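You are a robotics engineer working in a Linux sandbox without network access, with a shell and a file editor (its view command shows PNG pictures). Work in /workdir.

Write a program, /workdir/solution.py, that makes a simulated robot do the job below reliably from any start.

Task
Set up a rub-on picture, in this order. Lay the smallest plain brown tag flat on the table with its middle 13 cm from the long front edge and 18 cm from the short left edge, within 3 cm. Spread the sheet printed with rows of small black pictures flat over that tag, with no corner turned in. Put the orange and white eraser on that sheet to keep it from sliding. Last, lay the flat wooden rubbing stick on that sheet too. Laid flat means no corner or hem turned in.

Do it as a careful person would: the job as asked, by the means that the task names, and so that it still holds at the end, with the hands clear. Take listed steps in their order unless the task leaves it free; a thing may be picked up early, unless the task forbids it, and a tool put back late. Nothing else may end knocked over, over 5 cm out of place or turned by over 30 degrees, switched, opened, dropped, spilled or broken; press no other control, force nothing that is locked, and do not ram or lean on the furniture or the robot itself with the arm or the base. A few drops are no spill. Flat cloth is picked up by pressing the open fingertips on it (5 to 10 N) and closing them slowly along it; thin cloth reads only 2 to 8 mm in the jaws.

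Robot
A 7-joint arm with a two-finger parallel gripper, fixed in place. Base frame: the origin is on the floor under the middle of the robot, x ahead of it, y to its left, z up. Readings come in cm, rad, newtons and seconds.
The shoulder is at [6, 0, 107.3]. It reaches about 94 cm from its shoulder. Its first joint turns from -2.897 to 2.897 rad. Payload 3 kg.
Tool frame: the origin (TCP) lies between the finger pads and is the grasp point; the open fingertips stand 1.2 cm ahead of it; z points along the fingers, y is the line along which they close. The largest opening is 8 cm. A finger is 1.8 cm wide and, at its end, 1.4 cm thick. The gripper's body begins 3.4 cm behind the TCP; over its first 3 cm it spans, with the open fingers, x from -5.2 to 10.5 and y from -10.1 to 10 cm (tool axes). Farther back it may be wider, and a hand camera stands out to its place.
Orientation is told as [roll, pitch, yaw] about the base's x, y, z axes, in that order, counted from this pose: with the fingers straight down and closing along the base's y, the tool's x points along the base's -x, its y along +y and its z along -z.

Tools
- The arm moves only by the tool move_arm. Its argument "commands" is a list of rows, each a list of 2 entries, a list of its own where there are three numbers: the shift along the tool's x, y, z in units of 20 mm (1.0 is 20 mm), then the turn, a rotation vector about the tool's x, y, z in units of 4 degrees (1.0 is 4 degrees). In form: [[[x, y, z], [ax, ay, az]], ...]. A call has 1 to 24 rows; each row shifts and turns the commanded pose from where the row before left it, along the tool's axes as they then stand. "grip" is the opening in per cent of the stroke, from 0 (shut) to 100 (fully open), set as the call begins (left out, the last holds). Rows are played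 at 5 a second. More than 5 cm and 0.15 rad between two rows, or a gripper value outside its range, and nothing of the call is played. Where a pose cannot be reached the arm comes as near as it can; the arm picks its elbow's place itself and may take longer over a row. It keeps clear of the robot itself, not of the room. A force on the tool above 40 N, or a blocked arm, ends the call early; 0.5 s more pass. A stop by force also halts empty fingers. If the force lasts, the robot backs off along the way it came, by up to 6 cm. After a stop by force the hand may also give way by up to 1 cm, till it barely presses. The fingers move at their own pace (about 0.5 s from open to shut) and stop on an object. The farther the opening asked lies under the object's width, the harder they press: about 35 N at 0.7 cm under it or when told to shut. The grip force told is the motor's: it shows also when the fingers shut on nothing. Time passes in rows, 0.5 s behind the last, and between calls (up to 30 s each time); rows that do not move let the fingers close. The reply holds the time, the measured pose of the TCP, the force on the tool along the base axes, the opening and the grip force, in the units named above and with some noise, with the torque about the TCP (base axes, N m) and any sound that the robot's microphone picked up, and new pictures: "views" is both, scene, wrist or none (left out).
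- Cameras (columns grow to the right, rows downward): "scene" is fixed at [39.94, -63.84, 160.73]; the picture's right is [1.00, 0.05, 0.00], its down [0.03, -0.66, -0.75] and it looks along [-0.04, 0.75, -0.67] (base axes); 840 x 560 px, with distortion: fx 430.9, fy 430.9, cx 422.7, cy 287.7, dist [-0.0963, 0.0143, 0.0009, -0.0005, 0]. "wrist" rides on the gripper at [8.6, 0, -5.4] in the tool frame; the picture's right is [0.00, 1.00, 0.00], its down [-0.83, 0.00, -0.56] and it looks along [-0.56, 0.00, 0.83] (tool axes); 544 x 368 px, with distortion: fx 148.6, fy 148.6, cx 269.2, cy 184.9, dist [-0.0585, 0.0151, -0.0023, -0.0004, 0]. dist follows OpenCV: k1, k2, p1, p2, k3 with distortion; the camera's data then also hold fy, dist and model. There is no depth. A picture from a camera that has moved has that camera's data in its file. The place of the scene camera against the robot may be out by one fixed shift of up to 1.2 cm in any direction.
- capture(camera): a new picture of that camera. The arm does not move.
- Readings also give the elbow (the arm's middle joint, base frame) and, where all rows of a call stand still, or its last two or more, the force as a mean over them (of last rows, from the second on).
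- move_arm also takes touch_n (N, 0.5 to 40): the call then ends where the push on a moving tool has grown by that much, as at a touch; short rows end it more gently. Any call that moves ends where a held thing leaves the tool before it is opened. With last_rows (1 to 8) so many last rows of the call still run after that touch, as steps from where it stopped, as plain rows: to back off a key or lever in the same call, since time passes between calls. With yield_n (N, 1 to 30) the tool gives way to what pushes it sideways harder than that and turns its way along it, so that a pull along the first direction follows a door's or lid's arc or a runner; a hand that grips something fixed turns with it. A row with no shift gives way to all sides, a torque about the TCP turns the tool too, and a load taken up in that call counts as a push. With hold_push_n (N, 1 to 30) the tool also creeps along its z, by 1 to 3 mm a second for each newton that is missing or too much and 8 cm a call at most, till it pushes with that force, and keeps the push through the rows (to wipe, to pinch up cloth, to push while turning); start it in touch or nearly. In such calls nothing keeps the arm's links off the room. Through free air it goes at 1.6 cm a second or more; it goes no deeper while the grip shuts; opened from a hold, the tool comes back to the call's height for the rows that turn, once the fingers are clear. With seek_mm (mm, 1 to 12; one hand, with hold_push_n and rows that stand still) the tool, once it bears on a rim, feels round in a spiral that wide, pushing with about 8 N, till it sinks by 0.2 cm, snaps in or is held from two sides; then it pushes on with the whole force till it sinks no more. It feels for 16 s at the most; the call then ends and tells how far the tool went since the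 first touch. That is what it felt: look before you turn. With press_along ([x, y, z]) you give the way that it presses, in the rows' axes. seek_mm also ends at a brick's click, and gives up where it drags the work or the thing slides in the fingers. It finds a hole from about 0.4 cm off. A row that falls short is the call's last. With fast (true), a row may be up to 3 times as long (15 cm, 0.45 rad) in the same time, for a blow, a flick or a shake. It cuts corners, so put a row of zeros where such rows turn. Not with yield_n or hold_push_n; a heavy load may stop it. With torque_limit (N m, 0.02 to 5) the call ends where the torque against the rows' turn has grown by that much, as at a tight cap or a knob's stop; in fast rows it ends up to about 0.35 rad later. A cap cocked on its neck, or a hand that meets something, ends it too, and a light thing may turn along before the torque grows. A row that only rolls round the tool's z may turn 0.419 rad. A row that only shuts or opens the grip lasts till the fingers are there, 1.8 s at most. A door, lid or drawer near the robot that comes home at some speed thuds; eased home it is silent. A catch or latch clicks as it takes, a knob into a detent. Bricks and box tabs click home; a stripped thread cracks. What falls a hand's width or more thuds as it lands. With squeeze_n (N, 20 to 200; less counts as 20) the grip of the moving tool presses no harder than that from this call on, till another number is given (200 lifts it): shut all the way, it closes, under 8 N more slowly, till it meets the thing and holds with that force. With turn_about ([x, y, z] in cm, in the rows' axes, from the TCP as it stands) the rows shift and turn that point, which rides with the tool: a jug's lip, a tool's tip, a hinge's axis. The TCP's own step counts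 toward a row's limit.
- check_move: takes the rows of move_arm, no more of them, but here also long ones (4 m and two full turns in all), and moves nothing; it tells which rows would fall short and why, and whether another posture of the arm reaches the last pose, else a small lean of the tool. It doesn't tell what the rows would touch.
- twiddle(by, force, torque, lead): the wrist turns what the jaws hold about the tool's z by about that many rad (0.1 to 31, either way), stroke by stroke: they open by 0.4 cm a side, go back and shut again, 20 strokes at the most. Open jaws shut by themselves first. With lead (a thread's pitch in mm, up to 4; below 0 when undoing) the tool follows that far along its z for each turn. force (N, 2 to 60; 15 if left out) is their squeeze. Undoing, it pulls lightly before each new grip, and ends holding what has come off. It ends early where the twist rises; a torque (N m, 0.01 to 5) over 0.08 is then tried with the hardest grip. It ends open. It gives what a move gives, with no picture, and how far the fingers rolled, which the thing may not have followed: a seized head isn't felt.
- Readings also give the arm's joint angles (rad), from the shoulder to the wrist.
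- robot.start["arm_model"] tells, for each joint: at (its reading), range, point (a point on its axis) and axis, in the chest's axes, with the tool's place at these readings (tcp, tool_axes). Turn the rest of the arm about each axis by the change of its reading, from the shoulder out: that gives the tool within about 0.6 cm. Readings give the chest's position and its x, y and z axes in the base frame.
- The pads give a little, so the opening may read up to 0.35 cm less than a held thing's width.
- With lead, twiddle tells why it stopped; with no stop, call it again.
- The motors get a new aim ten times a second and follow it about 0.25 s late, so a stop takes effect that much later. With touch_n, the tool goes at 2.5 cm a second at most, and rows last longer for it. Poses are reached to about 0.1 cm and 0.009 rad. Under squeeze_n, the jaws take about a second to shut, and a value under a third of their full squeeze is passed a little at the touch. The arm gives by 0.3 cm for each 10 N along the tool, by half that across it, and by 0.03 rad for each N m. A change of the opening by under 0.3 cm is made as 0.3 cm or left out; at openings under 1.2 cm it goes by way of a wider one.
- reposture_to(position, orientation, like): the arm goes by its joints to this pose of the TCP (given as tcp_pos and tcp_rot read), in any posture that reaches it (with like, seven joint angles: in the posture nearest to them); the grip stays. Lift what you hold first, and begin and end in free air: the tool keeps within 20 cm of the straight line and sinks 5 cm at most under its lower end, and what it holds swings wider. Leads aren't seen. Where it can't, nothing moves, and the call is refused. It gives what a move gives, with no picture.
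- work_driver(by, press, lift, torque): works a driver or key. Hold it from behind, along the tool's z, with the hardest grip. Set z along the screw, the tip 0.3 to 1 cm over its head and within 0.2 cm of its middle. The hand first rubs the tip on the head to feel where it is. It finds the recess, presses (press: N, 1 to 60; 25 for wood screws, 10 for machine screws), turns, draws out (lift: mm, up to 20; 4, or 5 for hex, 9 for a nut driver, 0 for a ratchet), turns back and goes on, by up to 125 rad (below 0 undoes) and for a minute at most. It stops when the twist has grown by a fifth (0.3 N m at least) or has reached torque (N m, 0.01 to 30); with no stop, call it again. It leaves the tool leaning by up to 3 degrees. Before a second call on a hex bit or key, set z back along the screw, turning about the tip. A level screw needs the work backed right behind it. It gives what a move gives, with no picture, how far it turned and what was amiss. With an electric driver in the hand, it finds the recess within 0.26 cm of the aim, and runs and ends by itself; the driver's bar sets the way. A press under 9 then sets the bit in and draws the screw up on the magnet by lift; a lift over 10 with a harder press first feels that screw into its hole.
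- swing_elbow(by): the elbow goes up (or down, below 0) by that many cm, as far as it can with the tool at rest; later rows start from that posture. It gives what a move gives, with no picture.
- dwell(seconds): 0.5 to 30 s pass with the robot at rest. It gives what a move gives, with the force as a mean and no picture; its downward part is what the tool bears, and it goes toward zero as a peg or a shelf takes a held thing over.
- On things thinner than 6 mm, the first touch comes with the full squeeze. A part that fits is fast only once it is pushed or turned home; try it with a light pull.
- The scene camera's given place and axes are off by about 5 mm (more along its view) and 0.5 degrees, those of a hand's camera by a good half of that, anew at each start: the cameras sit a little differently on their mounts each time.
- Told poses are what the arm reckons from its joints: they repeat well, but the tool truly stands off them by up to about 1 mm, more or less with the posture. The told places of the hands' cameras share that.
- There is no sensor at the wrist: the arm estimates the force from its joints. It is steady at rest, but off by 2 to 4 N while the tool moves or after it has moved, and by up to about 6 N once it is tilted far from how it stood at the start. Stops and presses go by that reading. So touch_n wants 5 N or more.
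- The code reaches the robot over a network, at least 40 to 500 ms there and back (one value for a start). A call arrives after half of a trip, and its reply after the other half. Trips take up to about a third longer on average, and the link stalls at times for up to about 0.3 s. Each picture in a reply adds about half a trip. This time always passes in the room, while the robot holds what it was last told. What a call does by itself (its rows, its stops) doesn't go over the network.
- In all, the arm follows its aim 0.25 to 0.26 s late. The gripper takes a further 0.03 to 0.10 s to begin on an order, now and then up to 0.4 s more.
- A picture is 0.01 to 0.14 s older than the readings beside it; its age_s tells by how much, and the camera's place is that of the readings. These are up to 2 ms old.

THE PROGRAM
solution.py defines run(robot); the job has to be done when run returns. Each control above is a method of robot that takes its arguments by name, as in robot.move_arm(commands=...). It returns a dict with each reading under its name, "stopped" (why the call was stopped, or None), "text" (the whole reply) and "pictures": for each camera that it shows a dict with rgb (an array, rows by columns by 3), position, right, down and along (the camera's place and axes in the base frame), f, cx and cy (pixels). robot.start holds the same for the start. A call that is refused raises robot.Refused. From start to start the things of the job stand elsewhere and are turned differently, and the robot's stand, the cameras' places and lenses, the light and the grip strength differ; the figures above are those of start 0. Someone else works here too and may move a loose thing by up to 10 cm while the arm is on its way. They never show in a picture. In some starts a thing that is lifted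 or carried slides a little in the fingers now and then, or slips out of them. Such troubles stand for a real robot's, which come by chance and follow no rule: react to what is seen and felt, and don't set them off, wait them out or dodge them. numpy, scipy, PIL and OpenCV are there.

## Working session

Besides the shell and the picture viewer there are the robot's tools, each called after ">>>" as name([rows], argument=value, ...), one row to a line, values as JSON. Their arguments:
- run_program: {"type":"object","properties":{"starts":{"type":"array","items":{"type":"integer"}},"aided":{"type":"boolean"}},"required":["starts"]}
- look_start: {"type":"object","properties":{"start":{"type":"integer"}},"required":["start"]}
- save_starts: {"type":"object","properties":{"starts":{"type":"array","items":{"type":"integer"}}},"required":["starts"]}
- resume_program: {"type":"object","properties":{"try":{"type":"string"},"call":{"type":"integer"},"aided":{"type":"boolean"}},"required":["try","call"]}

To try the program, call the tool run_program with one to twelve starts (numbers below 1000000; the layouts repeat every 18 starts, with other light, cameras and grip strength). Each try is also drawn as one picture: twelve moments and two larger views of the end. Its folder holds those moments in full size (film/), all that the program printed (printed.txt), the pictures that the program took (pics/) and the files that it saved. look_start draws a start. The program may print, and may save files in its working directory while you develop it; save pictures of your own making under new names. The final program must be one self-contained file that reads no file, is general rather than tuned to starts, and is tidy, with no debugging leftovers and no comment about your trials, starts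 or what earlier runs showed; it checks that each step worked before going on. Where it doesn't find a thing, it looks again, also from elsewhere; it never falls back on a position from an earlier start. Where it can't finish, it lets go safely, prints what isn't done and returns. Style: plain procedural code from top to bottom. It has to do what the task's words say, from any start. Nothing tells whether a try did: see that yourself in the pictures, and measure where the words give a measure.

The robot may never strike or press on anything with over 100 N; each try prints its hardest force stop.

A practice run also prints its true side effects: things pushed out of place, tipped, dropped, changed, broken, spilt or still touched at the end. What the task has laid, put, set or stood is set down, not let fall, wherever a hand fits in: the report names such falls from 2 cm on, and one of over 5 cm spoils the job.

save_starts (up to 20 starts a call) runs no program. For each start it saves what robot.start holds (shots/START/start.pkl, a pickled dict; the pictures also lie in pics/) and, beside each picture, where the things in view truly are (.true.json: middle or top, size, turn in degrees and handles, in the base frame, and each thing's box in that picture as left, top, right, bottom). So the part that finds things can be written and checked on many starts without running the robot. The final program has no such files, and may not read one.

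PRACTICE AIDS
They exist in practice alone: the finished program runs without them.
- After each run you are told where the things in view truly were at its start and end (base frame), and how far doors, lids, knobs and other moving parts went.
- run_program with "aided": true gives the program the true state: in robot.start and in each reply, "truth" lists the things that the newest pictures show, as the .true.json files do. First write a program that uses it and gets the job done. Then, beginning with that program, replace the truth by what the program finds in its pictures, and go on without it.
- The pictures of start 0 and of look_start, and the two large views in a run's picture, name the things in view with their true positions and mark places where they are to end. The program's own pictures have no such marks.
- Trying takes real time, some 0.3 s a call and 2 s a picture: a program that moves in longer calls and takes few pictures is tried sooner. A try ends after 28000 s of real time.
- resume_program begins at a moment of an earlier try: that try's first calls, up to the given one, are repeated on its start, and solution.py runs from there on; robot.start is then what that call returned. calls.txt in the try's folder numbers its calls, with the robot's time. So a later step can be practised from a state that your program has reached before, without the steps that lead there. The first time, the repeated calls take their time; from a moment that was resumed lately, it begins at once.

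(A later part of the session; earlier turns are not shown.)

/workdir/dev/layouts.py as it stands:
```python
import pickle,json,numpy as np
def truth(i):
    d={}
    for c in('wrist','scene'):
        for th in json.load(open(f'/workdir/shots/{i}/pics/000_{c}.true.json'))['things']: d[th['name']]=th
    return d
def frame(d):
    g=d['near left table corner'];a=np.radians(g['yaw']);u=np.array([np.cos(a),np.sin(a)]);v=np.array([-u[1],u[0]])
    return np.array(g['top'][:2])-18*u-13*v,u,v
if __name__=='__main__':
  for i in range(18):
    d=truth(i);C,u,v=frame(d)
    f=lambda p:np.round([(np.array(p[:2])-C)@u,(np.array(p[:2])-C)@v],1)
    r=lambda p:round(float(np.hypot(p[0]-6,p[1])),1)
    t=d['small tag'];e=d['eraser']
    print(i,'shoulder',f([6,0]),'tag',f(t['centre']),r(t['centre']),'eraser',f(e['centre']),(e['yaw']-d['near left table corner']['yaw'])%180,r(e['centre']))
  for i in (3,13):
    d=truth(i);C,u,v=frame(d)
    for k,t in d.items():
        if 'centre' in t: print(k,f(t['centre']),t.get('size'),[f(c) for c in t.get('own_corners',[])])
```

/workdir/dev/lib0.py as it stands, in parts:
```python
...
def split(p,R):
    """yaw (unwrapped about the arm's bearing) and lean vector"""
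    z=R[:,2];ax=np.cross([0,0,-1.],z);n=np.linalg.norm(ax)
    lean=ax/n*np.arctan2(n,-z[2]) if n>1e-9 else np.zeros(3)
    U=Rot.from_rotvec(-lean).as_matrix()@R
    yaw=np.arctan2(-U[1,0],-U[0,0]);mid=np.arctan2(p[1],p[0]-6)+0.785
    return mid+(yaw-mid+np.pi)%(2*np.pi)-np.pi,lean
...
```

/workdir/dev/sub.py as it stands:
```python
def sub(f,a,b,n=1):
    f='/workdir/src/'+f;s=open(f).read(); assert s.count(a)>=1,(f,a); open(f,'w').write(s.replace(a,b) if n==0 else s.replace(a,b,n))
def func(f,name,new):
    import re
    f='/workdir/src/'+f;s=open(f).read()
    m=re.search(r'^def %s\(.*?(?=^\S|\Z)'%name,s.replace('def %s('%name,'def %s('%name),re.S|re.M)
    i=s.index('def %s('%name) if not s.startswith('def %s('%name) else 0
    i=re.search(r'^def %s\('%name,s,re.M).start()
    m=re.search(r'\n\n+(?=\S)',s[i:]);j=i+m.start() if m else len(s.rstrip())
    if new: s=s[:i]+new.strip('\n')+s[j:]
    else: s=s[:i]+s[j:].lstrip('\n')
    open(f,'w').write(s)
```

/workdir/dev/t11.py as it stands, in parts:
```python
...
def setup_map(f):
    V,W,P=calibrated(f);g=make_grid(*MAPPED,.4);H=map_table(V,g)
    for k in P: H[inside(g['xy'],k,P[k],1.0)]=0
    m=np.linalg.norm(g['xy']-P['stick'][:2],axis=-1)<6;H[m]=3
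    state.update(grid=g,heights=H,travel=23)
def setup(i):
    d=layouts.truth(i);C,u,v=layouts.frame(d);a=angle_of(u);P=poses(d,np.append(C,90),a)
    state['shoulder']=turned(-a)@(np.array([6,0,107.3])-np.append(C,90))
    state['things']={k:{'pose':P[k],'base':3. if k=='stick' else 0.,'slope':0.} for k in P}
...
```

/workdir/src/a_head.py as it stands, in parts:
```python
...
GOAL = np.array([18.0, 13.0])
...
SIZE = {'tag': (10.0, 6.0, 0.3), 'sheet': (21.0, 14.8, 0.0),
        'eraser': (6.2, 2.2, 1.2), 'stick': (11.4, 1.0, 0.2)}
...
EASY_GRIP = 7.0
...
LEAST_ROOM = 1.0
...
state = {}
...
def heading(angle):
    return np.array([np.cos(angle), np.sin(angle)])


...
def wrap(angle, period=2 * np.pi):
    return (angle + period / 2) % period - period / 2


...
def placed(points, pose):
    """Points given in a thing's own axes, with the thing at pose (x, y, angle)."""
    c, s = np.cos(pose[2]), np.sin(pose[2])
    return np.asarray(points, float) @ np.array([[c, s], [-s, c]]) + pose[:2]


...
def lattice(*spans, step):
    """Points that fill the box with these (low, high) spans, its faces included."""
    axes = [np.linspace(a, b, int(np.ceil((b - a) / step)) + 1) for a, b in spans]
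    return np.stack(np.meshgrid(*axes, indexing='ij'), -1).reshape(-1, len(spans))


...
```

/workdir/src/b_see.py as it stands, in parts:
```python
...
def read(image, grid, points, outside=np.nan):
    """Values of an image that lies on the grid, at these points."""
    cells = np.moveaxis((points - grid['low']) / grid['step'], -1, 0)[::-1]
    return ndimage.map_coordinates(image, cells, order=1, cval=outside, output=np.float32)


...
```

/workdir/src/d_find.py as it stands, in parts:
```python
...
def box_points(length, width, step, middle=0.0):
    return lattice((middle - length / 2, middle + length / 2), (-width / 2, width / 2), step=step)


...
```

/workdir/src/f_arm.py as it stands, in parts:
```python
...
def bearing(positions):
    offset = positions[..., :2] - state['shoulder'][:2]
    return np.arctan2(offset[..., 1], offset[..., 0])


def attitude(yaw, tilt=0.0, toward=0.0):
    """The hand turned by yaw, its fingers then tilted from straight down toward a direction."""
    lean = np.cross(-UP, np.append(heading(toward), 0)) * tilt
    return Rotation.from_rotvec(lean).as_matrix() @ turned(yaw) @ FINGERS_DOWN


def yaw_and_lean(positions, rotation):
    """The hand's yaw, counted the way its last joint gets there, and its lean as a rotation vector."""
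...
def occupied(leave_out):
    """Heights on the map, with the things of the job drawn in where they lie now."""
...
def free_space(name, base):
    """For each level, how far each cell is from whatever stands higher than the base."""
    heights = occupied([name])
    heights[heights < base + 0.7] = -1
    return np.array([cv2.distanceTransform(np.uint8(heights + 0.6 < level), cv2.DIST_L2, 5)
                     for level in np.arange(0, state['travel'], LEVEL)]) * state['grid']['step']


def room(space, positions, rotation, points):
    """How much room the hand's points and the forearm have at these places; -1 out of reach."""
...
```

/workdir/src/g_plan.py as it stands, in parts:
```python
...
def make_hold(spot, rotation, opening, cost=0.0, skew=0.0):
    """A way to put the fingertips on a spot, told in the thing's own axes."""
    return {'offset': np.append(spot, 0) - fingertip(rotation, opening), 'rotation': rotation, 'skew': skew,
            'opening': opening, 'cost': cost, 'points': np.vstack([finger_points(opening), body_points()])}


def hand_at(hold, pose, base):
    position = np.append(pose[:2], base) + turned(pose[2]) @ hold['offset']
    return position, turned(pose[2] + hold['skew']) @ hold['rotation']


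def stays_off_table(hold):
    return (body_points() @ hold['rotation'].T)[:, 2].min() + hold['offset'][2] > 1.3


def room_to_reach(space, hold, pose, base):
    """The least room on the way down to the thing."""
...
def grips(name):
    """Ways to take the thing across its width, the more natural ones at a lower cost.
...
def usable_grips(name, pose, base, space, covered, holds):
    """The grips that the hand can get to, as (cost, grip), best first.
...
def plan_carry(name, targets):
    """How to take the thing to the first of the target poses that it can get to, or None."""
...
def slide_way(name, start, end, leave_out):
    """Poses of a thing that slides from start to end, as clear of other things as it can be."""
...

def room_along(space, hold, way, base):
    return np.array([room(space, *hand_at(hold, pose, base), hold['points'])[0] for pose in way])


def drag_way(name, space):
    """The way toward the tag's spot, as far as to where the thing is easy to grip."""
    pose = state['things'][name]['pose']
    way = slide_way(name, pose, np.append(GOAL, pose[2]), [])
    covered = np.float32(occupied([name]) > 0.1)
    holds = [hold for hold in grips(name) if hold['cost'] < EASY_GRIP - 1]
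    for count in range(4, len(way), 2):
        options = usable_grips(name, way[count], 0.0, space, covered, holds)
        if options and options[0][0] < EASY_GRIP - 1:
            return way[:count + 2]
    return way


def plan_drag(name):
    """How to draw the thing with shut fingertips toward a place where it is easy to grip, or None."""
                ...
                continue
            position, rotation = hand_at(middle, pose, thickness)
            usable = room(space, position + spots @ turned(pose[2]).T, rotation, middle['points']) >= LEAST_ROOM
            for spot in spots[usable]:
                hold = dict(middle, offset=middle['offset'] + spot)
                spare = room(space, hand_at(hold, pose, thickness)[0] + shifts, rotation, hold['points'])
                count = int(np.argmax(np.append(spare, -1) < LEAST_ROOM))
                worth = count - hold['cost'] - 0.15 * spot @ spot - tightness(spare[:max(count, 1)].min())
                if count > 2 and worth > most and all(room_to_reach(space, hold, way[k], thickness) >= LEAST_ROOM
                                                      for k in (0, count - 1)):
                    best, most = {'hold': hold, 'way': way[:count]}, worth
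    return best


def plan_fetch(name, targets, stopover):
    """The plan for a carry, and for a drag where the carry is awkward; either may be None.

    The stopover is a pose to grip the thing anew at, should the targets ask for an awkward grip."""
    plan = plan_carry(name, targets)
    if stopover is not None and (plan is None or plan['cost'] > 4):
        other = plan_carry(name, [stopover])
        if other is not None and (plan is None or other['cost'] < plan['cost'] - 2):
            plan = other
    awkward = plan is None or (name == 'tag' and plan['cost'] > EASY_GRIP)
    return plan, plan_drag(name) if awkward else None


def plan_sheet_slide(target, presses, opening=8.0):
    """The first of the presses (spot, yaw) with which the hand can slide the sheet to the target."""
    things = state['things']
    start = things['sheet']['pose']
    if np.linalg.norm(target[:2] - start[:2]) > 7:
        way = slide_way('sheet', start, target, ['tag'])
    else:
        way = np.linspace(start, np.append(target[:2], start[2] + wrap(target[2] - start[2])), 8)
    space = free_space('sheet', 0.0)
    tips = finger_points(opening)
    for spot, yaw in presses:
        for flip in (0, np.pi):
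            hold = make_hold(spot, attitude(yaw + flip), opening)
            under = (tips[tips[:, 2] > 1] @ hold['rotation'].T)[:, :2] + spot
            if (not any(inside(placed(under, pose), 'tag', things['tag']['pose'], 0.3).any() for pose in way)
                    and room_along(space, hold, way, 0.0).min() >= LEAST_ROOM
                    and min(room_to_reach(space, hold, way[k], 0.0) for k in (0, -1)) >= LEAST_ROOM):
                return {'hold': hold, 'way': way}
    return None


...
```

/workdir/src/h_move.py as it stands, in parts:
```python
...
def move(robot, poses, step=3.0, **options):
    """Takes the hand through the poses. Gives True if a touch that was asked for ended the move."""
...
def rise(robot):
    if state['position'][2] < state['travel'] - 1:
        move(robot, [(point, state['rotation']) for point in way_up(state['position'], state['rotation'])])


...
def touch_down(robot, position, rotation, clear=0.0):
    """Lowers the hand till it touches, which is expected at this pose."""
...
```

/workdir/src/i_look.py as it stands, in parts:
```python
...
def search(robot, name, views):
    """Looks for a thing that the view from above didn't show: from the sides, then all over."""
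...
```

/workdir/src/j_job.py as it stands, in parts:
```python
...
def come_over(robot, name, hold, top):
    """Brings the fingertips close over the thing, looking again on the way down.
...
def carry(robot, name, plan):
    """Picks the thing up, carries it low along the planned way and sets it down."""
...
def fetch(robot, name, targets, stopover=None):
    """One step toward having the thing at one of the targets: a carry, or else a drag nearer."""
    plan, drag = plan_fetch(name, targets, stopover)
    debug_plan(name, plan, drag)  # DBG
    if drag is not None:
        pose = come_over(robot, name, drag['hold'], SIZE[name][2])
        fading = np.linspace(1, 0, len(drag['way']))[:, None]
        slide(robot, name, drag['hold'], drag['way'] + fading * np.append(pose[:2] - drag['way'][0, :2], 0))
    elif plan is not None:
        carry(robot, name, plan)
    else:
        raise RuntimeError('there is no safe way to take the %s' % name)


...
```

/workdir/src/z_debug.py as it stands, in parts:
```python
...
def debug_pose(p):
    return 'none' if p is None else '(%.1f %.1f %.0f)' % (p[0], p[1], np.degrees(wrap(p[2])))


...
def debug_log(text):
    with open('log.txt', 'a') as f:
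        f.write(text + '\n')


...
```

>>> run_program(starts=[1,9,15], aided=true)

```text
start 1: the program ran to its end; ended at 383 s after 201 calls; force stops 0; side effects: rag was pushed out of place; picture: runs/015_start1/film.png
truly, at the start (base frame, cm): small tag middle [35.3, 69.9, 90.1], turned -45.0 degrees; near left table corner top [14.1, 45.3, 90.0], turned -45.0 degrees; rub-on transfer sheet middle [36.1, 29.0, 90.0], its own corners [[24.6, 23.2, 90.1], [37.7, 16.3, 90.0], [47.5, 34.8, 90.0], [34.4, 41.7, 90.1]], 100% lying open; eraser middle [51.9, 44.5, 90.6], turned -72.0 degrees; wooden rubbing stick middle [50.9, 18.4, 93.1], turned -45.0 degrees; mister button middle [22.2, 69.7, 103.4], slid to -0.0 (shut 0.0, open 0.7); water mister middle [22.2, 69.7, 96.0], turned -45.0 degrees; cotton rag middle [38.1, 53.6, 90.1], its own corners [[27.3, 56.7, 90.1], [42.2, 43.5, 90.1], [42.6, 43.7, 90.3], [27.6, 56.6, 90.3]], 53% lying open; sponge middle [51.2, 59.8, 91.6]
truly, at the end (base frame, cm): small tag middle [14.6, 45.0, 90.1], turned -134.0 degrees; near left table corner top [14.1, 45.3, 90.0], turned -45.0 degrees; rub-on transfer sheet middle [14.8, 44.6, 90.2], its own corners [[2.3, 41.7, 90.0], [13.3, 31.8, 90.0], [27.3, 47.5, 90.0], [16.3, 57.3, 90.0]], 100% lying open; eraser middle [13.2, 46.8, 90.9], turned 47.0 degrees; wooden rubbing stick middle [17.3, 42.1, 90.4], turned 50.0 degrees; cotton rag middle [30.0, 55.1, 90.1], its own corners [[19.0, 56.5, 90.1], [35.5, 45.7, 90.1], [36.0, 46.0, 90.3], [19.3, 56.6, 90.3]], 53% lying open; mister button middle [22.2, 69.7, 103.4], slid to -0.0 (shut 0.0, open 0.7); water mister middle [22.2, 69.7, 96.0], turned -45.0 degrees
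truly, parts that move: mister button slides from 0 (shut) to 7 (open) mm: -0 at the start, -0 to -0 on the way, -0 at the end
Done.

start 9: the program ran to its end; ended at 705 s after 377 calls; force stops 0; side effects: rag was pushed out of place; tag small doesn't lie flat; picture: runs/015_start9/film.png
truly, at the start (base frame, cm): small tag middle [36.4, 73.2, 90.1], turned -45.0 degrees; near left table corner top [14.1, 45.3, 90.0], turned -45.0 degrees; rub-on transfer sheet middle [36.1, 29.0, 90.0], its own corners [[24.6, 23.2, 90.1], [37.7, 16.2, 90.0], [47.5, 34.8, 90.0], [34.5, 41.7, 90.1]], 100% lying open; eraser middle [54.6, 47.9, 90.6], turned -127.0 degrees; wooden rubbing stick middle [50.9, 18.4, 93.1], turned -45.0 degrees; sanding block middle [50.9, 18.4, 91.5], turned 45.0 degrees
truly, at the end (base frame, cm): small tag middle [13.0, 46.7, 91.2], turned -96.0 degrees; near left table corner top [14.1, 45.3, 90.0], turned -45.0 degrees; rub-on transfer sheet middle [25.8, 33.9, 90.0], its own corners [[13.2, 31.5, 90.1], [23.8, 21.2, 90.0], [38.4, 36.3, 90.0], [27.8, 46.6, 90.1]], 100% lying open; eraser middle [54.6, 47.9, 90.6], turned -127.0 degrees; wooden rubbing stick middle [50.9, 18.4, 93.1], turned -45.0 degrees; cotton rag middle [14.9, 44.5, 90.7], its own corners [[7.2, 49.4, 90.1], [16.7, 37.0, 90.1], [16.3, 37.2, 90.2], [7.5, 47.3, 91.8]], 32% lying open; mister button middle [22.3, 69.6, 103.4], slid to -0.0 (shut 0.0, open 0.7); water mister middle [22.3, 69.6, 96.0], turned -45.0 degrees
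truly, parts that move: mister button slides from 0 (shut) to 7 (open) mm: -0 at the start, -0 to -0 on the way, -0 at the end
mishap: the fingers missed the tag
mishap: the fingers missed the tag
mishap: the fingers missed the tag
mishap: the fingers missed the tag
mishap: the fingers missed the tag
mishap: the fingers missed the tag
mishap: the fingers missed the tag
mishap: the fingers missed the tag
mishap: the fingers missed the tag
mishap: the fingers missed the tag
mishap: the fingers missed the tag
mishap: the fingers missed the tag
mishap: the fingers missed the tag
Stopped: the fingers missed the tag
Not done: the tag on its spot; the sheet over the tag; the eraser on the sheet; the stick on the sheet

start 15: the program ran to its end; ended at 464 s after 203 calls; force stops 0; side effects: rag was pushed out of place; picture: runs/015_start15/film.png
truly, at the start (base frame, cm): small tag middle [82.4, 28.9, 90.1], turned -90.0 degrees; near left table corner top [47.0, 27.0, 90.0], turned -90.0 degrees; rub-on transfer sheet middle [51.0, 0.0, 90.0], its own corners [[38.8, 4.0, 90.1], [43.1, -10.2, 90.0], [63.2, -4.0, 90.0], [58.9, 10.1, 90.1]], 100% lying open; eraser middle [66.8, -12.5, 90.6], turned -149.0 degrees; wooden rubbing stick middle [54.0, -18.0, 93.1], turned -90.0 degrees; mister button middle [70.0, 38.5, 103.4], slid to -0.0 (shut 0.0, open 0.7); water mister middle [70.0, 38.5, 96.0], turned -90.0 degrees; cotton rag middle [69.8, 16.0, 90.1], its own corners [[64.4, 25.7, 90.1], [65.6, 5.9, 90.1], [66.1, 5.8, 90.3], [64.6, 25.5, 90.3]], 53% lying open
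truly, at the end (base frame, cm): small tag middle [47.1, 26.3, 90.1], turned 179.0 degrees; near left table corner top [47.0, 27.0, 90.0], turned -90.0 degrees; rub-on transfer sheet middle [47.2, 26.0, 90.2], its own corners [[36.6, 33.2, 90.0], [36.8, 18.5, 90.0], [57.8, 18.7, 90.0], [57.6, 33.5, 90.0]], 100% lying open; eraser middle [47.3, 28.9, 90.9], turned 0.0 degrees; wooden rubbing stick middle [47.1, 22.9, 90.4], turned 0.0 degrees; cotton rag middle [65.4, 21.9, 90.1], its own corners [[58.9, 30.9, 90.1], [62.3, 11.4, 90.1], [62.8, 11.3, 90.2], [59.1, 30.7, 90.3]], 54% lying open; mister button middle [70.0, 38.5, 103.4], slid to -0.0 (shut 0.0, open 0.7); water mister middle [70.0, 38.5, 96.0], turned -90.0 degrees
truly, parts that move: mister button slides from 0 (shut) to 7 (open) mm: -0 at the start, -0 to -0 on the way, -0 at the end
Done.
```

```bash
cd /workdir; for s in 1 9 15; do echo "== $s"; grep "PLAN\|SHEET\|MISHAP\|STAGE\|see stick.*slope\|staging" runs/015_start$s/log.txt | sed 's/a move was stopped: stopped in//; s/; the commanded.*//; s/q1.*//; s/ square / /; s/covered//' | cut -c1-120 | head -24; done; sed -n '/STAGED stick/,$p' runs/015_start1/log.txt | grep -v "note<fly" | cut -c1-110 | grep -v "see tag\|see eraser\|see sheet"
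```

```text
== 1
STAGE tag
PLAN tag carry c0.2 off[-0.3  0.   1.2] skew0 h1.4 to (21.0 37.0 90) drag None
STAGED tag
PLAN tag carry c10.6 off[-0.3  0.   1.2] skew0 h1.4 to (18.0 13.0 0) drag (13.9 30.1 89)
PLAN tag carry c1.6 off[-2.   0.   1.2] skew0 h1.4 to (18.0 13.0 0) drag None
SHEET overlap -13.95 aside 3.58 False  False
SHEET overlap -1.55 aside -0.02 True  False
SHEET overlap 1.60 aside -0.16 True  True
SHEET overlap 6.12 aside 0.24 True  True
SHEET overlap 12.32 aside -0.06 True  True
STAGE eraser
PLAN eraser carry c1.0 off[ 0.  -0.   1.2] skew0 h1.4 to (25.3 17.0 69) drag None
STAGED eraser
PLAN eraser carry c0.0 off[0.  0.  1.2] skew0 h1.4 to (15.9 12.9 93) drag None
STAGE stick
STAGED stick
    see stick (54.8 19.7 -176) b0.0 slope-0.31 s0.83 truth (54.5 19.6 4)
PLAN stick carry c1.8 off[3.  0.  1.2] skew0 h4.2 to (21.9 13.1 -87) drag None
== 9
STAGE tag
PLAN tag carry c0.2 off[-0.3  0.   1.2] skew0 h1.4 to (21.0 37.0 90) drag None
STAGED tag
PLAN tag carry c10.6 off[-0.3  0.   1.2] skew0 h1.4 to (18.0 13.0 0) drag (14.1 30.2 89)
PLAN tag carry c1.3 off[-2.   0.   1.2] skew0 h1.4 to (18.0 13.0 0) drag None
SHEET overlap -14.61 aside 0.83 False  False
SHEET overlap -1.96 aside 0.04 True  False
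SHEET overlap -0.63 aside 0.35 True  False
PLAN tag carry c0.2 off[-0.3  0.   1.2] skew0 h1.4 to (18.0 13.0 0) drag None
SHEET overlap -3.44 aside -0.77 True  False
SHEET overlap -1.53 aside 0.08 True  False
SHEET overlap 0.26 aside -0.57 True  False
SHEET overlap 0.87 aside -0.83 True  False
SHEET overlap -1.55 aside 0.08 True  False
SHEET overlap 0.31 aside 0.16 True  False
PLAN tag carry c0.2 off[-0.3  0.   1.2] skew0 h1.4 to (18.0 13.0 0) drag None
MISHAP the fingers missed the tag
PLAN tag carry c0.2 off[-0.3  0.   1.2] skew0 h1.4 to (18.0 13.0 0) drag None
MISHAP the fingers missed the tag
PLAN tag carry c0.2 off[-0.3  0.   1.2] skew0 h1.4 to (18.0 13.0 0) drag None
MISHAP the fingers missed the tag
PLAN tag carry c0.2 off[-0.3  0.   1.2] skew0 h1.4 to (18.0 13.0 0) drag None
MISHAP the fingers missed the tag
PLAN tag carry c0.2 off[-0.3  0.   1.2] skew0 h1.4 to (18.0 13.0 0) drag None
== 15
STAGE tag
PLAN tag carry c1.3 off[0.4 0.  1.3] skew0 h1.4 to (21.0 37.0 90) drag None
STAGED tag
PLAN tag carry c10.6 off[-0.3  0.   1.2] skew0 h1.4 to (18.0 13.0 0) drag (13.9 30.2 90)
PLAN tag carry c1.2 off[-2.   0.   1.2] skew0 h1.4 to (18.0 13.0 0) drag None
SHEET overlap -13.76 aside 4.37 False  False
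SHEET overlap -1.41 aside 0.01 True  False
SHEET overlap 1.53 aside -0.18 True  True
SHEET overlap 6.09 aside 0.24 True  True
SHEET overlap 12.28 aside -0.04 True  True
STAGE eraser
PLAN eraser carry c0.0 off[ 0.  -0.   1.2] skew0 h1.4 to (25.3 17.0 69) drag None
STAGED eraser
PLAN eraser carry c0.0 off[0.  0.  1.2] skew0 h1.4 to (15.9 13.1 90) drag None
STAGE stick
STAGED stick
    see stick (54.9 20.5 -172) b0.0 slope-0.29 s0.90 truth (54.7 20.4 8)
PLAN stick carry c1.8 off[3.  0.  1.2] skew0 h4.2 to (21.8 13.1 -90) drag None
STAGED stick
STATE 177
  #179 note<rest t343.5 p[52.58, 16.14, 23.01] yaw251 tilt30 F[-0.5, 1.4, 1.0] w7.94/0 q1 0.79 q7 -2.82  
    see stick (54.8 19.6 3) b0.0 s0.96 truth (54.5 19.6 4)
  #181 note<rest t345.4 p[57.2, 14.98, 22.99] yaw245 tilt30 F[0.0, 2.2, 0.4] w7.94/0 q1 0.71 q7 -2.79  
  #183 note<rest t347.7 p[52.59, 27.14, 22.97] yaw254 tilt30 F[2.8, 0.0, -0.7] w7.94/0 q1 1.19 q7 -2.74  
  #185 note<rest t350.0 p[53.13, 16.07, 23.01] yaw250 tilt30 F[1.1, 1.8, -0.2] w7.94/0 q1 0.77 q7 -2.82  
    see stick (54.8 19.6 -177) b0.0 s0.96 truth (54.5 19.6 4)
    see stick (54.8 19.7 -176) b0.0 slope-0.31 s0.83 truth (54.5 19.6 4)
PLAN stick carry c1.8 off[3.  0.  1.2] skew0 h4.2 to (21.9 13.1 -87) drag None
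  #187 note<move t355.9 p[51.81, 19.5, 9.17] yaw184 tilt0 F[1.2, 0.7, -0.6] w3.60/0 q1 0.61 q7 -1.81  
  #188 note<move t356.9 p[51.72, 19.51, 4.06] yaw184 tilt0 F[-0.2, 3.0, -0.2] w3.60/0 q1 0.60 q7 -1.81  
  #189 note<move t358.2 p[51.77, 19.42, 2.16] yaw184 tilt0 F[0.8, -0.4, 1.0] w3.60/0 q1 0.60 q7 -1.81  
  #190 note<move t360.3 p[51.78, 19.44, 1.17] yaw184 tilt0 F[-0.1, 0.7, -0.3] w3.60/0 q1 0.60 q7 -1.82 stopped
  #191 note<move t361.1 p[51.77, 19.44, 1.16] yaw184 tilt0 F[-0.3, 0.6, -0.2] w3.60/0 q1 0.60 q7 -1.81  
  #192 note<rest t363.1 p[51.78, 19.44, 1.17] yaw184 tilt0 F[0.1, 0.6, 0.2] w0.91/22 q1 0.60 q7 -1.81  
  #193 note<move t365.2 p[51.73, 19.44, 5.38] yaw184 tilt0 F[0.4, 1.0, -0.7] w0.91/22 q1 0.60 q7 -1.81  
  #194 note<move t370.6 p[43.27, 11.88, 2.58] yaw273 tilt0 F[1.8, 0.2, 0.1] w0.91/22 q1 0.77 q7 -3.20  
  #195 note<move t373.4 p[22.02, 10.04, 2.53] yaw274 tilt0 F[1.1, -0.7, -0.2] w0.91/22 q1 1.00 q7 -2.71  
  #196 note<move t375.3 p[22.08, 10.13, 1.57] yaw274 tilt0 F[2.2, 2.9, -0.9] w0.91/22 q1 1.00 q7 -2.71 stopped
  #197 note<move t376.1 p[22.1, 10.07, 1.67] yaw273 tilt0 F[-0.3, 1.3, 1.3] w0.91/22 q1 1.00 q7 -2.71  
  #198 note<rest t377.4 p[22.1, 10.07, 1.68] yaw273 tilt0 F[-0.3, 1.2, 1.3] w2.62/0 q1 1.00 q7 -2.71  
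  #199 note<move t379.6 p[22.06, 10.04, 22.93] yaw273 tilt0 F[2.5, 1.1, -0.4] w2.62/0 q1 1.03 q7 -2.76  
STATE 199
  #201 note<rest t382.5 p[22.13, 10.98, 22.98] yaw295 tilt30 F[1.6, 0.9, 1.0] w7.98/0 q1 1.63 q7 -2.75  
    see stick (22.2 12.9 95) b0.0 s0.91 truth (22.1 12.9 95)
```

```bash
cd /workdir; python - <<'E'
import cv2,glob,numpy as np,re
ims=[]
for s in (1,9,15):
    log=open(f'runs/015_start{s}/log.txt').read()
    n=int(re.search(r'STAGED tag\nSTATE (\d+)',log)[1])
    fs=[f for f in sorted(glob.glob(f'runs/015_start{s}/pics/*_wrist.png')) if int(f.split('/')[-1][:3])>n]
    row=[cv2.resize(cv2.imread(f)[50:270,140:400],None,fx=1.5,fy=1.5,interpolation=cv2.INTER_CUBIC) for f in (fs[0],fs[2],fs[3])]
    ims.append(np.hstack(row))
cv2.imwrite('dev/m.png',np.vstack(ims))
E
```

```text
(no output)
```

View /workdir/dev/m.png

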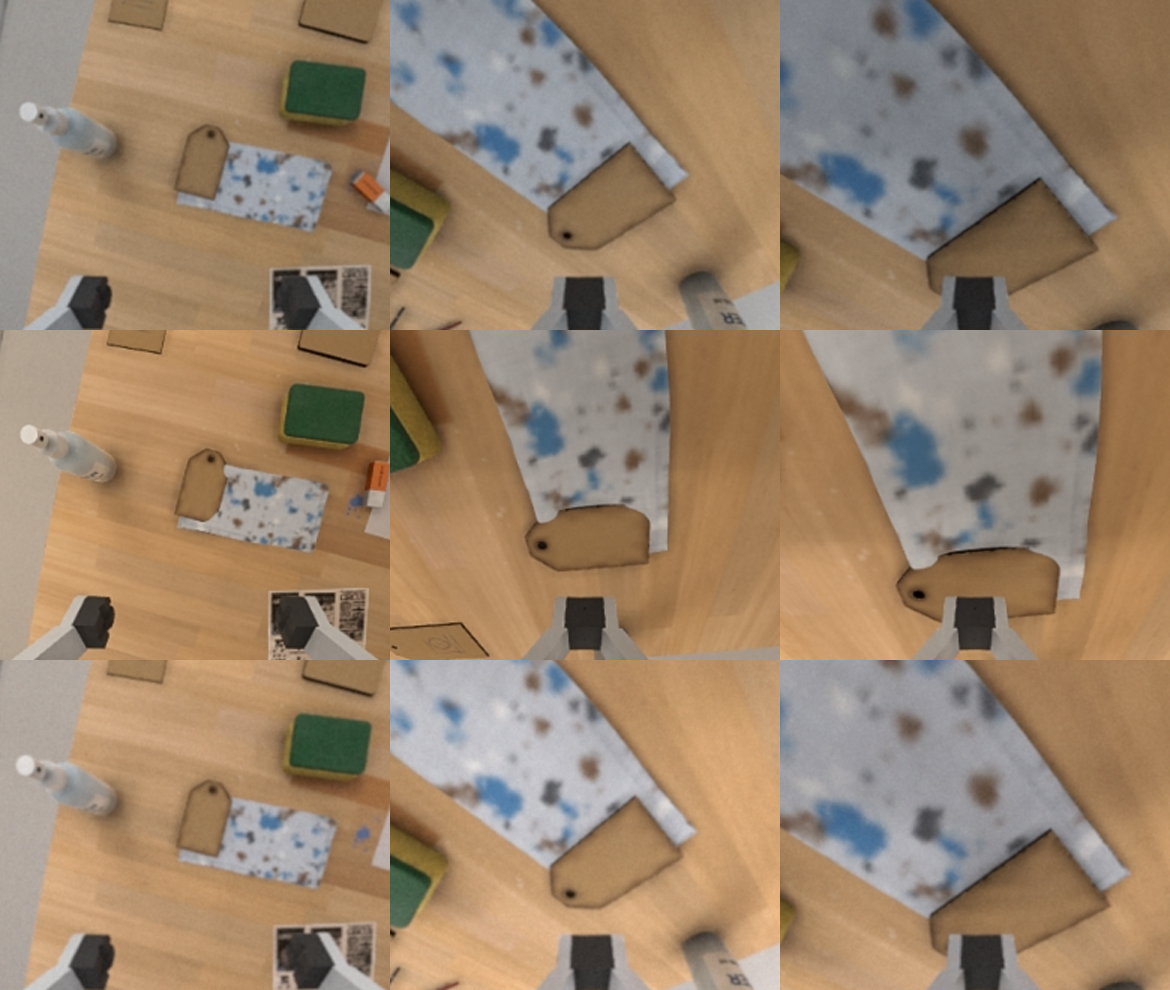

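```bash
cd /workdir; python - <<'E'
import sys;sys.path.insert(0,'/workdir/dev')
from sub import *
func('g_plan.py','drag_way','''
def height_under(name, poses, margin):
    """For each pose: the greatest height on the map within the thing's outline, grown by the margin."""
    face = box_points(SIZE[name][0] + 2 * margin, SIZE[name][1] + 2 * margin, 0.8)
    return np.array([read(state['heights'], state['grid'], placed(face, pose), 9.0).max() for pose in poses])


def drag_way(name, space):
    """The way toward the tag's spot, as far as to where the thing is easy to grip and to carry on."""
    pose = state['things'][name]['pose']
    way = slide_way(name, pose, np.append(GOAL, pose[2]), [])
    covered = np.float32(occupied([name]) > 0.1)
    holds = [hold for hold in grips(name) if hold['cost'] < EASY_GRIP - 1]
    narrow = np.flatnonzero(height_under(name, way, 2.5) > 0.1) if name == 'tag' else []
    for count in range(max([4, *narrow]), len(way), 2):
        options = usable_grips(name, way[count], 0.0, space, covered, holds)
        if options and options[0][0] < EASY_GRIP - 1:
            return way[:count + 2]
    return way
''')
func('g_plan.py','plan_fetch','''
def plan_push(name):
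    """How to push the thing by an edge off the cloth that it lies on, or None."""
    pose, space = state['things'][name]['pose'], free_space(name, 0.0)
    options = []
    for quarter in range(4):
        direction = heading(quarter * np.pi / 2)
        way = np.column_stack([placed(np.arange(20)[:, None] * direction, pose), np.full(20, pose[2])])
        under = height_under(name, way, 0.5)
        count = int(np.argmax(under < 0.1)) + 1
        if under[count - 1] > 0.1 or under[:count].max() > 1 or way[count - 1, :2].min() < SIZE[name][0] / 2:
            continue
        for tilt, yaw in np.radians(lattice((0, 30), (0, 350), step=10)):
            hold = make_hold(-direction * (SIZE[name][quarter % 2] / 2 + 2.2),
                             attitude(yaw, tilt, bearing(pose) - pose[2]), 0.0)
            cost = count + 5 * tilt + 10 * abs(wrap(yaw, np.pi / 2))
            options.append((cost, {'hold': hold, 'way': np.vstack([way[:count], 2 * way[count - 1] - way[0]])}))
    for _, plan in sorted(options, key=lambda option: option[0]):
        if stays_off_table(plan['hold']) and has_room(space, plan['hold'], plan['way'], 0.0):
            return plan
    return None


def plan_fetch(name, targets, stopover):
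    """The next move toward having the thing at one of the targets: its kind and its plan.

    A thin thing is hard to take off a cloth, and a drag would take the cloth along; so the tag
    is pushed off a cloth, and is dragged past one rather than carried over it. The stopover is a
    pose to grip the thing anew at, should the targets ask for an awkward grip."""
    on_cloth = name == 'tag' and height_under(name, [state['things'][name]['pose']], -0.6)[0] > 0.2
    push = plan_push(name) if on_cloth else None
    if push is not None:
        return 'push', push
    plan = plan_carry(name, targets)
    if stopover is not None and (plan is None or plan['cost'] > 4):
        other = plan_carry(name, [stopover])
        if other is not None and (plan is None or other['cost'] < plan['cost'] - 2):
            plan = other
    awkward = plan is None or name == 'tag' and (plan['cost'] > EASY_GRIP
                                                 or height_under(name, plan['way'], -0.6).max() > 0.2)
    drag = plan_drag(name) if awkward and not on_cloth else None
    if plan is None and drag is None:
        raise RuntimeError('there is no safe way to take the %s' % name)
    return ('carry', plan) if drag is None else ('drag', drag)
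''')
sub('g_plan.py',"""            options.append((cost, {'hold': hold, 'way': np.vstack([way[:count], 2 * way[count - 1] - way[0]])}))
""","""            options.append((cost, {'hold': hold, 'way': way[:count + 1]}))
""")
func('g_plan.py','room_along','''
def has_room(space, hold, way, base):
    """True if the hand can come down, go along with the thing and rise again."""
    return (all(room(space, *hand_at(hold, pose, base), hold['points'])[0] >= LEAST_ROOM for pose in way)
            and all(room_to_reach(space, hold, way[k], base) >= LEAST_ROOM for k in (0, -1)))
''')
sub('g_plan.py',"""                    and room_along(space, hold, way, 0.0).min() >= LEAST_ROOM
                    and min(room_to_reach(space, hold, way[k], 0.0) for k in (0, -1)) >= LEAST_ROOM):""","""                    and has_room(space, hold, way, 0.0)):""")
sub('g_plan.py',"""                if count > 2 and worth > most and all(room_to_reach(space, hold, way[k], thickness) >= LEAST_ROOM
                                                      for k in (0, count - 1)):""","""                if count > 2 and worth > most and has_room(space, hold, way[[0, count - 1]], thickness):""")
func('j_job.py','fetch','''
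def push(robot, name, hold, way):
    """Pushes the thing along the way with the fingertips, which are just over the cloth beside it."""
    position, rotation = hand_at(hold, way[0], 0.3)
    touch_down(robot, position, rotation)
    height = state['position'][2] - position[2] + 0.4
    state['things'][name]['pose'] = way[-1]
    move(robot, [hand_at(hold, pose, height) for pose in way], step=0.5)
    rise(robot)


def fetch(robot, name, targets, stopover=None):
    """One step toward having the thing at one of the targets."""
    kind, plan = plan_fetch(name, targets, stopover)
    debug_plan(name, kind, plan)  # DBG
    if kind == 'carry':
        carry(robot, name, plan)
        return
    correction = come_over(robot, name, plan['hold'], SIZE[name][2]) - plan['way'][0]
    way = plan['way'] + np.linspace(correction * (1, 1, 0), 0, len(plan['way']))
    (push if kind == 'push' else slide)(robot, name, plan['hold'], way)
''')
func('z_debug.py','debug_plan','''
def debug_plan(name, kind, plan):
    yaw, lean = yaw_and_lean(*hand_at(plan['hold'], plan['way'][0, :3], 0))
    debug_log('PLAN %s %s c%.1f off%s yaw%.0f tilt%.0f skew%.0f from %s to %s' % (name, kind, plan.get('cost', 0), np.round(plan['hold']['offset'][:2], 1), np.degrees(yaw), np.degrees(np.linalg.norm(lean)), np.degrees(plan['hold']['skew']), debug_pose(plan['way'][0]), debug_pose(plan['way'][-1])))
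''')
E
cat > dev/t12.py <<'E'
exec(open('/workdir/dev/t11.py').read().split("if __name__")[0])
def free(name,pose,margin=0.0):
    H=occupied([name]);g=state['grid']
    pts=placed(box_points(*SIZE[name][:2],0.5),pose)
    return (pts>0.3).all() and read(H,g,pts,1.0).max()<=(0.35 if ONFLAT else 0.0)
def tag_sim():
    s='';T=np.array([18,13,0.])
    for k in range(8):
        pose=state['things']['tag']['pose']
        if np.allclose(pose,T): return s
        half=np.append(GOAL, pose[2] + wrap(T[2] - pose[2]) / 2)
        try: kind,plan=plan_fetch('tag',[T],half)
        except RuntimeError: return s+' FAIL'
        w=plan['way'];y,l=yaw_and_lean(*hand_at(plan['hold'],pose,0))
        s+=' | %s y%.0f t%.0f'%(kind,np.degrees(y),np.degrees(np.linalg.norm(l)))+(' c%.1f%s to %.0f'%(plan['cost'],' OVER' if height_under('tag',w,-.6).max()>.2 else '',np.degrees(w[-1,2])) if kind=='carry' else ' %s'%w[-1,:2])
        state['things']['tag']['pose']=np.append(w[-1,:2],wrap(w[-1,2]))
    return s+' LOOP'
ONFLAT=int(sys.argv[2]);rng=np.random.default_rng(int(sys.argv[1]))
setup_map(FILES[5])
if sys.argv[3]=='all':
  for i in range(18):
    setup(i);print(i,state['things']['tag']['pose'][:2],tag_sim(),flush=True)
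else:
  for n in range(int(sys.argv[3])):
    i=rng.integers(18);setup(i);p0=state['things']['tag']['pose']
    for _ in range(100):
        p=p0+np.append(rng.uniform(3,10)*heading(rng.uniform(0,6.28)),rng.uniform(-.4,.4))
        if free('tag',p) and (not ONFLAT or height_under('tag',[p],0)[0]>0.1): break
    state['things']['tag']['pose']=p
    print(i,p[:2],int(np.degrees(p[2])),tag_sim(),flush=True)
E
(python dev/t12.py 0 0 all > /tmp/c.txt 2>&1 &) ; python dev/t12.py 1 1 22 > /tmp/d.txt 2>&1; sleep 5; cat /tmp/c.txt /tmp/d.txt
```

```text
0 [10.2 26.6]  | carry y90 t0 c0.3 to 45 | carry y225 t0 c0.2 to 0
1 [15.6 45.4]  | drag y174 t6 [14.6 22.4] | carry y270 t0 c0.2 to 0
2 [ 9.7 26.2]  | carry y90 t0 c0.2 to 45 | carry y225 t0 c0.2 to 0
3 [16.8 52.5]  | drag y150 t24 [14.8 22.5] | carry y270 t0 c0.2 to 0
4 [15.2 43.8]  | drag y162 t18 [14.6 21.8] | carry y270 t0 c0.2 to 0
5 [15.6 49.3]  | drag y162 t24 [14.6 22.3] | carry y270 t0 c0.2 to 0
6 [13.9 33.6]  | drag y126 t0 [14.9 21.6] | carry y270 t0 c0.2 to 0
7 [16.1 50. ]  | drag y198 t18 [15.1 22. ] | carry y270 t0 c0.2 to 0
8 [14.6 29.7]  | carry y270 t0 c1.2 to 0
9 [14.  48.5]  | drag y174 t6 [15.  22.5] | carry y270 t0 c0.2 to 0
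10 [16.3 24.9]  | carry y270 t0 c0.2 to 0
11 [14.5 46.5]  | drag y162 t24 [14.6 22.5] | carry y270 t0 c0.2 to 0
12 [14.9 39. ]  | drag y174 t6 [14.9 22. ] | carry y270 t0 c0.2 to 0
13 [ 9.8 27. ]  | carry y90 t0 c1.2 to 45 | carry y225 t0 c0.2 to 0
14 [13.1 42.5]  | drag y162 t24 [14.2 22.5] | carry y270 t0 c0.2 to 0
15 [16.1 48.4]  | drag y186 t12 [14.2 22.4] | carry y270 t0 c0.2 to 0
16 [14.6 56. ]  | drag y294 t30 [14.6 51. ] | drag y174 t24 [14.6 22. ] | carry y270 t0 c0.2 to 0
17 [13.5 42.6]  | drag y162 t24 [14.6 22.6] | carry y270 t0 c0.2 to 0
8 [20.6 37.3] 110  | push y111 t0 [16.7 47.6] | drag y159 t24 [15.7 23.6] | carry y291 t0 c0.2 to 0
9 [20.4 44.9] 68  | push y69 t0 [21.8 48.6] | drag y177 t0 [14.7 23.6] | carry y249 t0 c0.2 to 0
12 [20.6 41.4] 96  | push y96 t10 [20.  47.4] | drag y156 t24 [15.  21.4] | carry y276 t0 c0.2 to 0
9 [15.8 40.9] 75  | drag y160 t6 [14.8 22.9] | carry y256 t0 c0.2 to 0
9 [20.5 42.2] 88  | push y89 t0 [20.6 48.2] | drag y173 t0 [14.6 22.2] | carry y269 t0 c0.2 to 0
14 [18.  42.7] 96  | push y187 t20 [17.5 47.7] | drag y157 t24 [14.8 21.7] | carry y277 t0 c0.2 to 0
4 [17.8 36.7] 111  | push y201 t0 [14.1 46. ] | drag y159 t24 [15.1 25. ] | carry y291 t0 c1.2 to 0
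12 [21.6 35.2] 104  | push y195 t0 [12.9 32.9] | carry y285 t18 c5.2 to 0
8 [14.8 37.3] 102  | drag y162 t0 [14.8 23.3] | carry y282 t0 c0.2 to 0
15 [18.3 44.5] 69  | push y70 t0 [15.5 45.5] | drag y178 t6 [14.5 23.5] | carry y250 t0 c0.2 to 0
13 [15.2 32.7] 84  | carry y264 t18 c4.6 to 0
14 [16.9 36.5] 100  | push y190 t10 [13.  35.7] | drag y136 t24 [15.  21.7] | carry y280 t0 c0.2 to 0
10 [15.4 29.2] 81  | carry y261 t0 c1.6 to 0
6 [20.1 30.1] 98  | push y99 t0 [14.2 29.2] | carry y279 t0 c1.2 to 0
6 [17.8 32.8] 85  | push y175 t0 [12.9 33.1] | carry y265 t18 c4.8 to 0
9 [16.9 44.3] 72  | drag y169 t24 [14.  23.3] | carry y253 t0 c0.2 to 0
17 [17.9 42.2] 101  | push y192 t20 [16.8 47.1] | drag y150 t24 [14.8 23.1] | carry y282 t0 c0.2 to 0
13 [16.1 25.8] 80  | carry y260 t0 c0.2 to 0
9 [16.8 44.6] 94  | push y185 t0 [16.6 47.5] | drag y179 t0 [14.6 21.5] | carry y275 t0 c0.2 to 0
13 [18.  28.4] 87  | push y88 t0 [13.  28.6] | carry y268 t0 c0.6 to 0
8 [19.  34.2] 77  | push y167 t0 [12.2 35.8] | drag y137 t18 [14.3 22.8] | carry y257 t0 c0.2 to 0
6 [18.5 28.1] 100  | push y101 t0 [14.6 27.4] | carry y281 t0 c0.3 to 0
```

```bash
cd /workdir && python dev/build.py && wc -l solution.py && ls runs | tail -20 && cat dev/build.py
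```

```text
1604 lines
1604 solution.py
010_start32
010_start33
010_start34
011_start0
012_start0
012_start1
012_start2
012_start9
013_start1
014_start11
014_start13
014_start16
014_start3
014_start4
014_start6
014_start7
014_start8
015_start1
015_start15
015_start9
import glob,sys
final=len(sys.argv)>1 and sys.argv[1]=='final'
s=''.join(open(f).read() for f in sorted(glob.glob('/workdir/src/[a-z]_*.py')) if not(final and 'z_debug' in f))
if final: s=''.join(l for l in s.splitlines(True) if '# DBG' not in l)
elif len(sys.argv)>1: s=s.replace('RESUME = None','RESUME = %r'%sys.argv[1])
open('/workdir/solution.py','w').write(s.rstrip()+'\n');compile(s,'s','exec');print(len(s.splitlines()),'lines')
```

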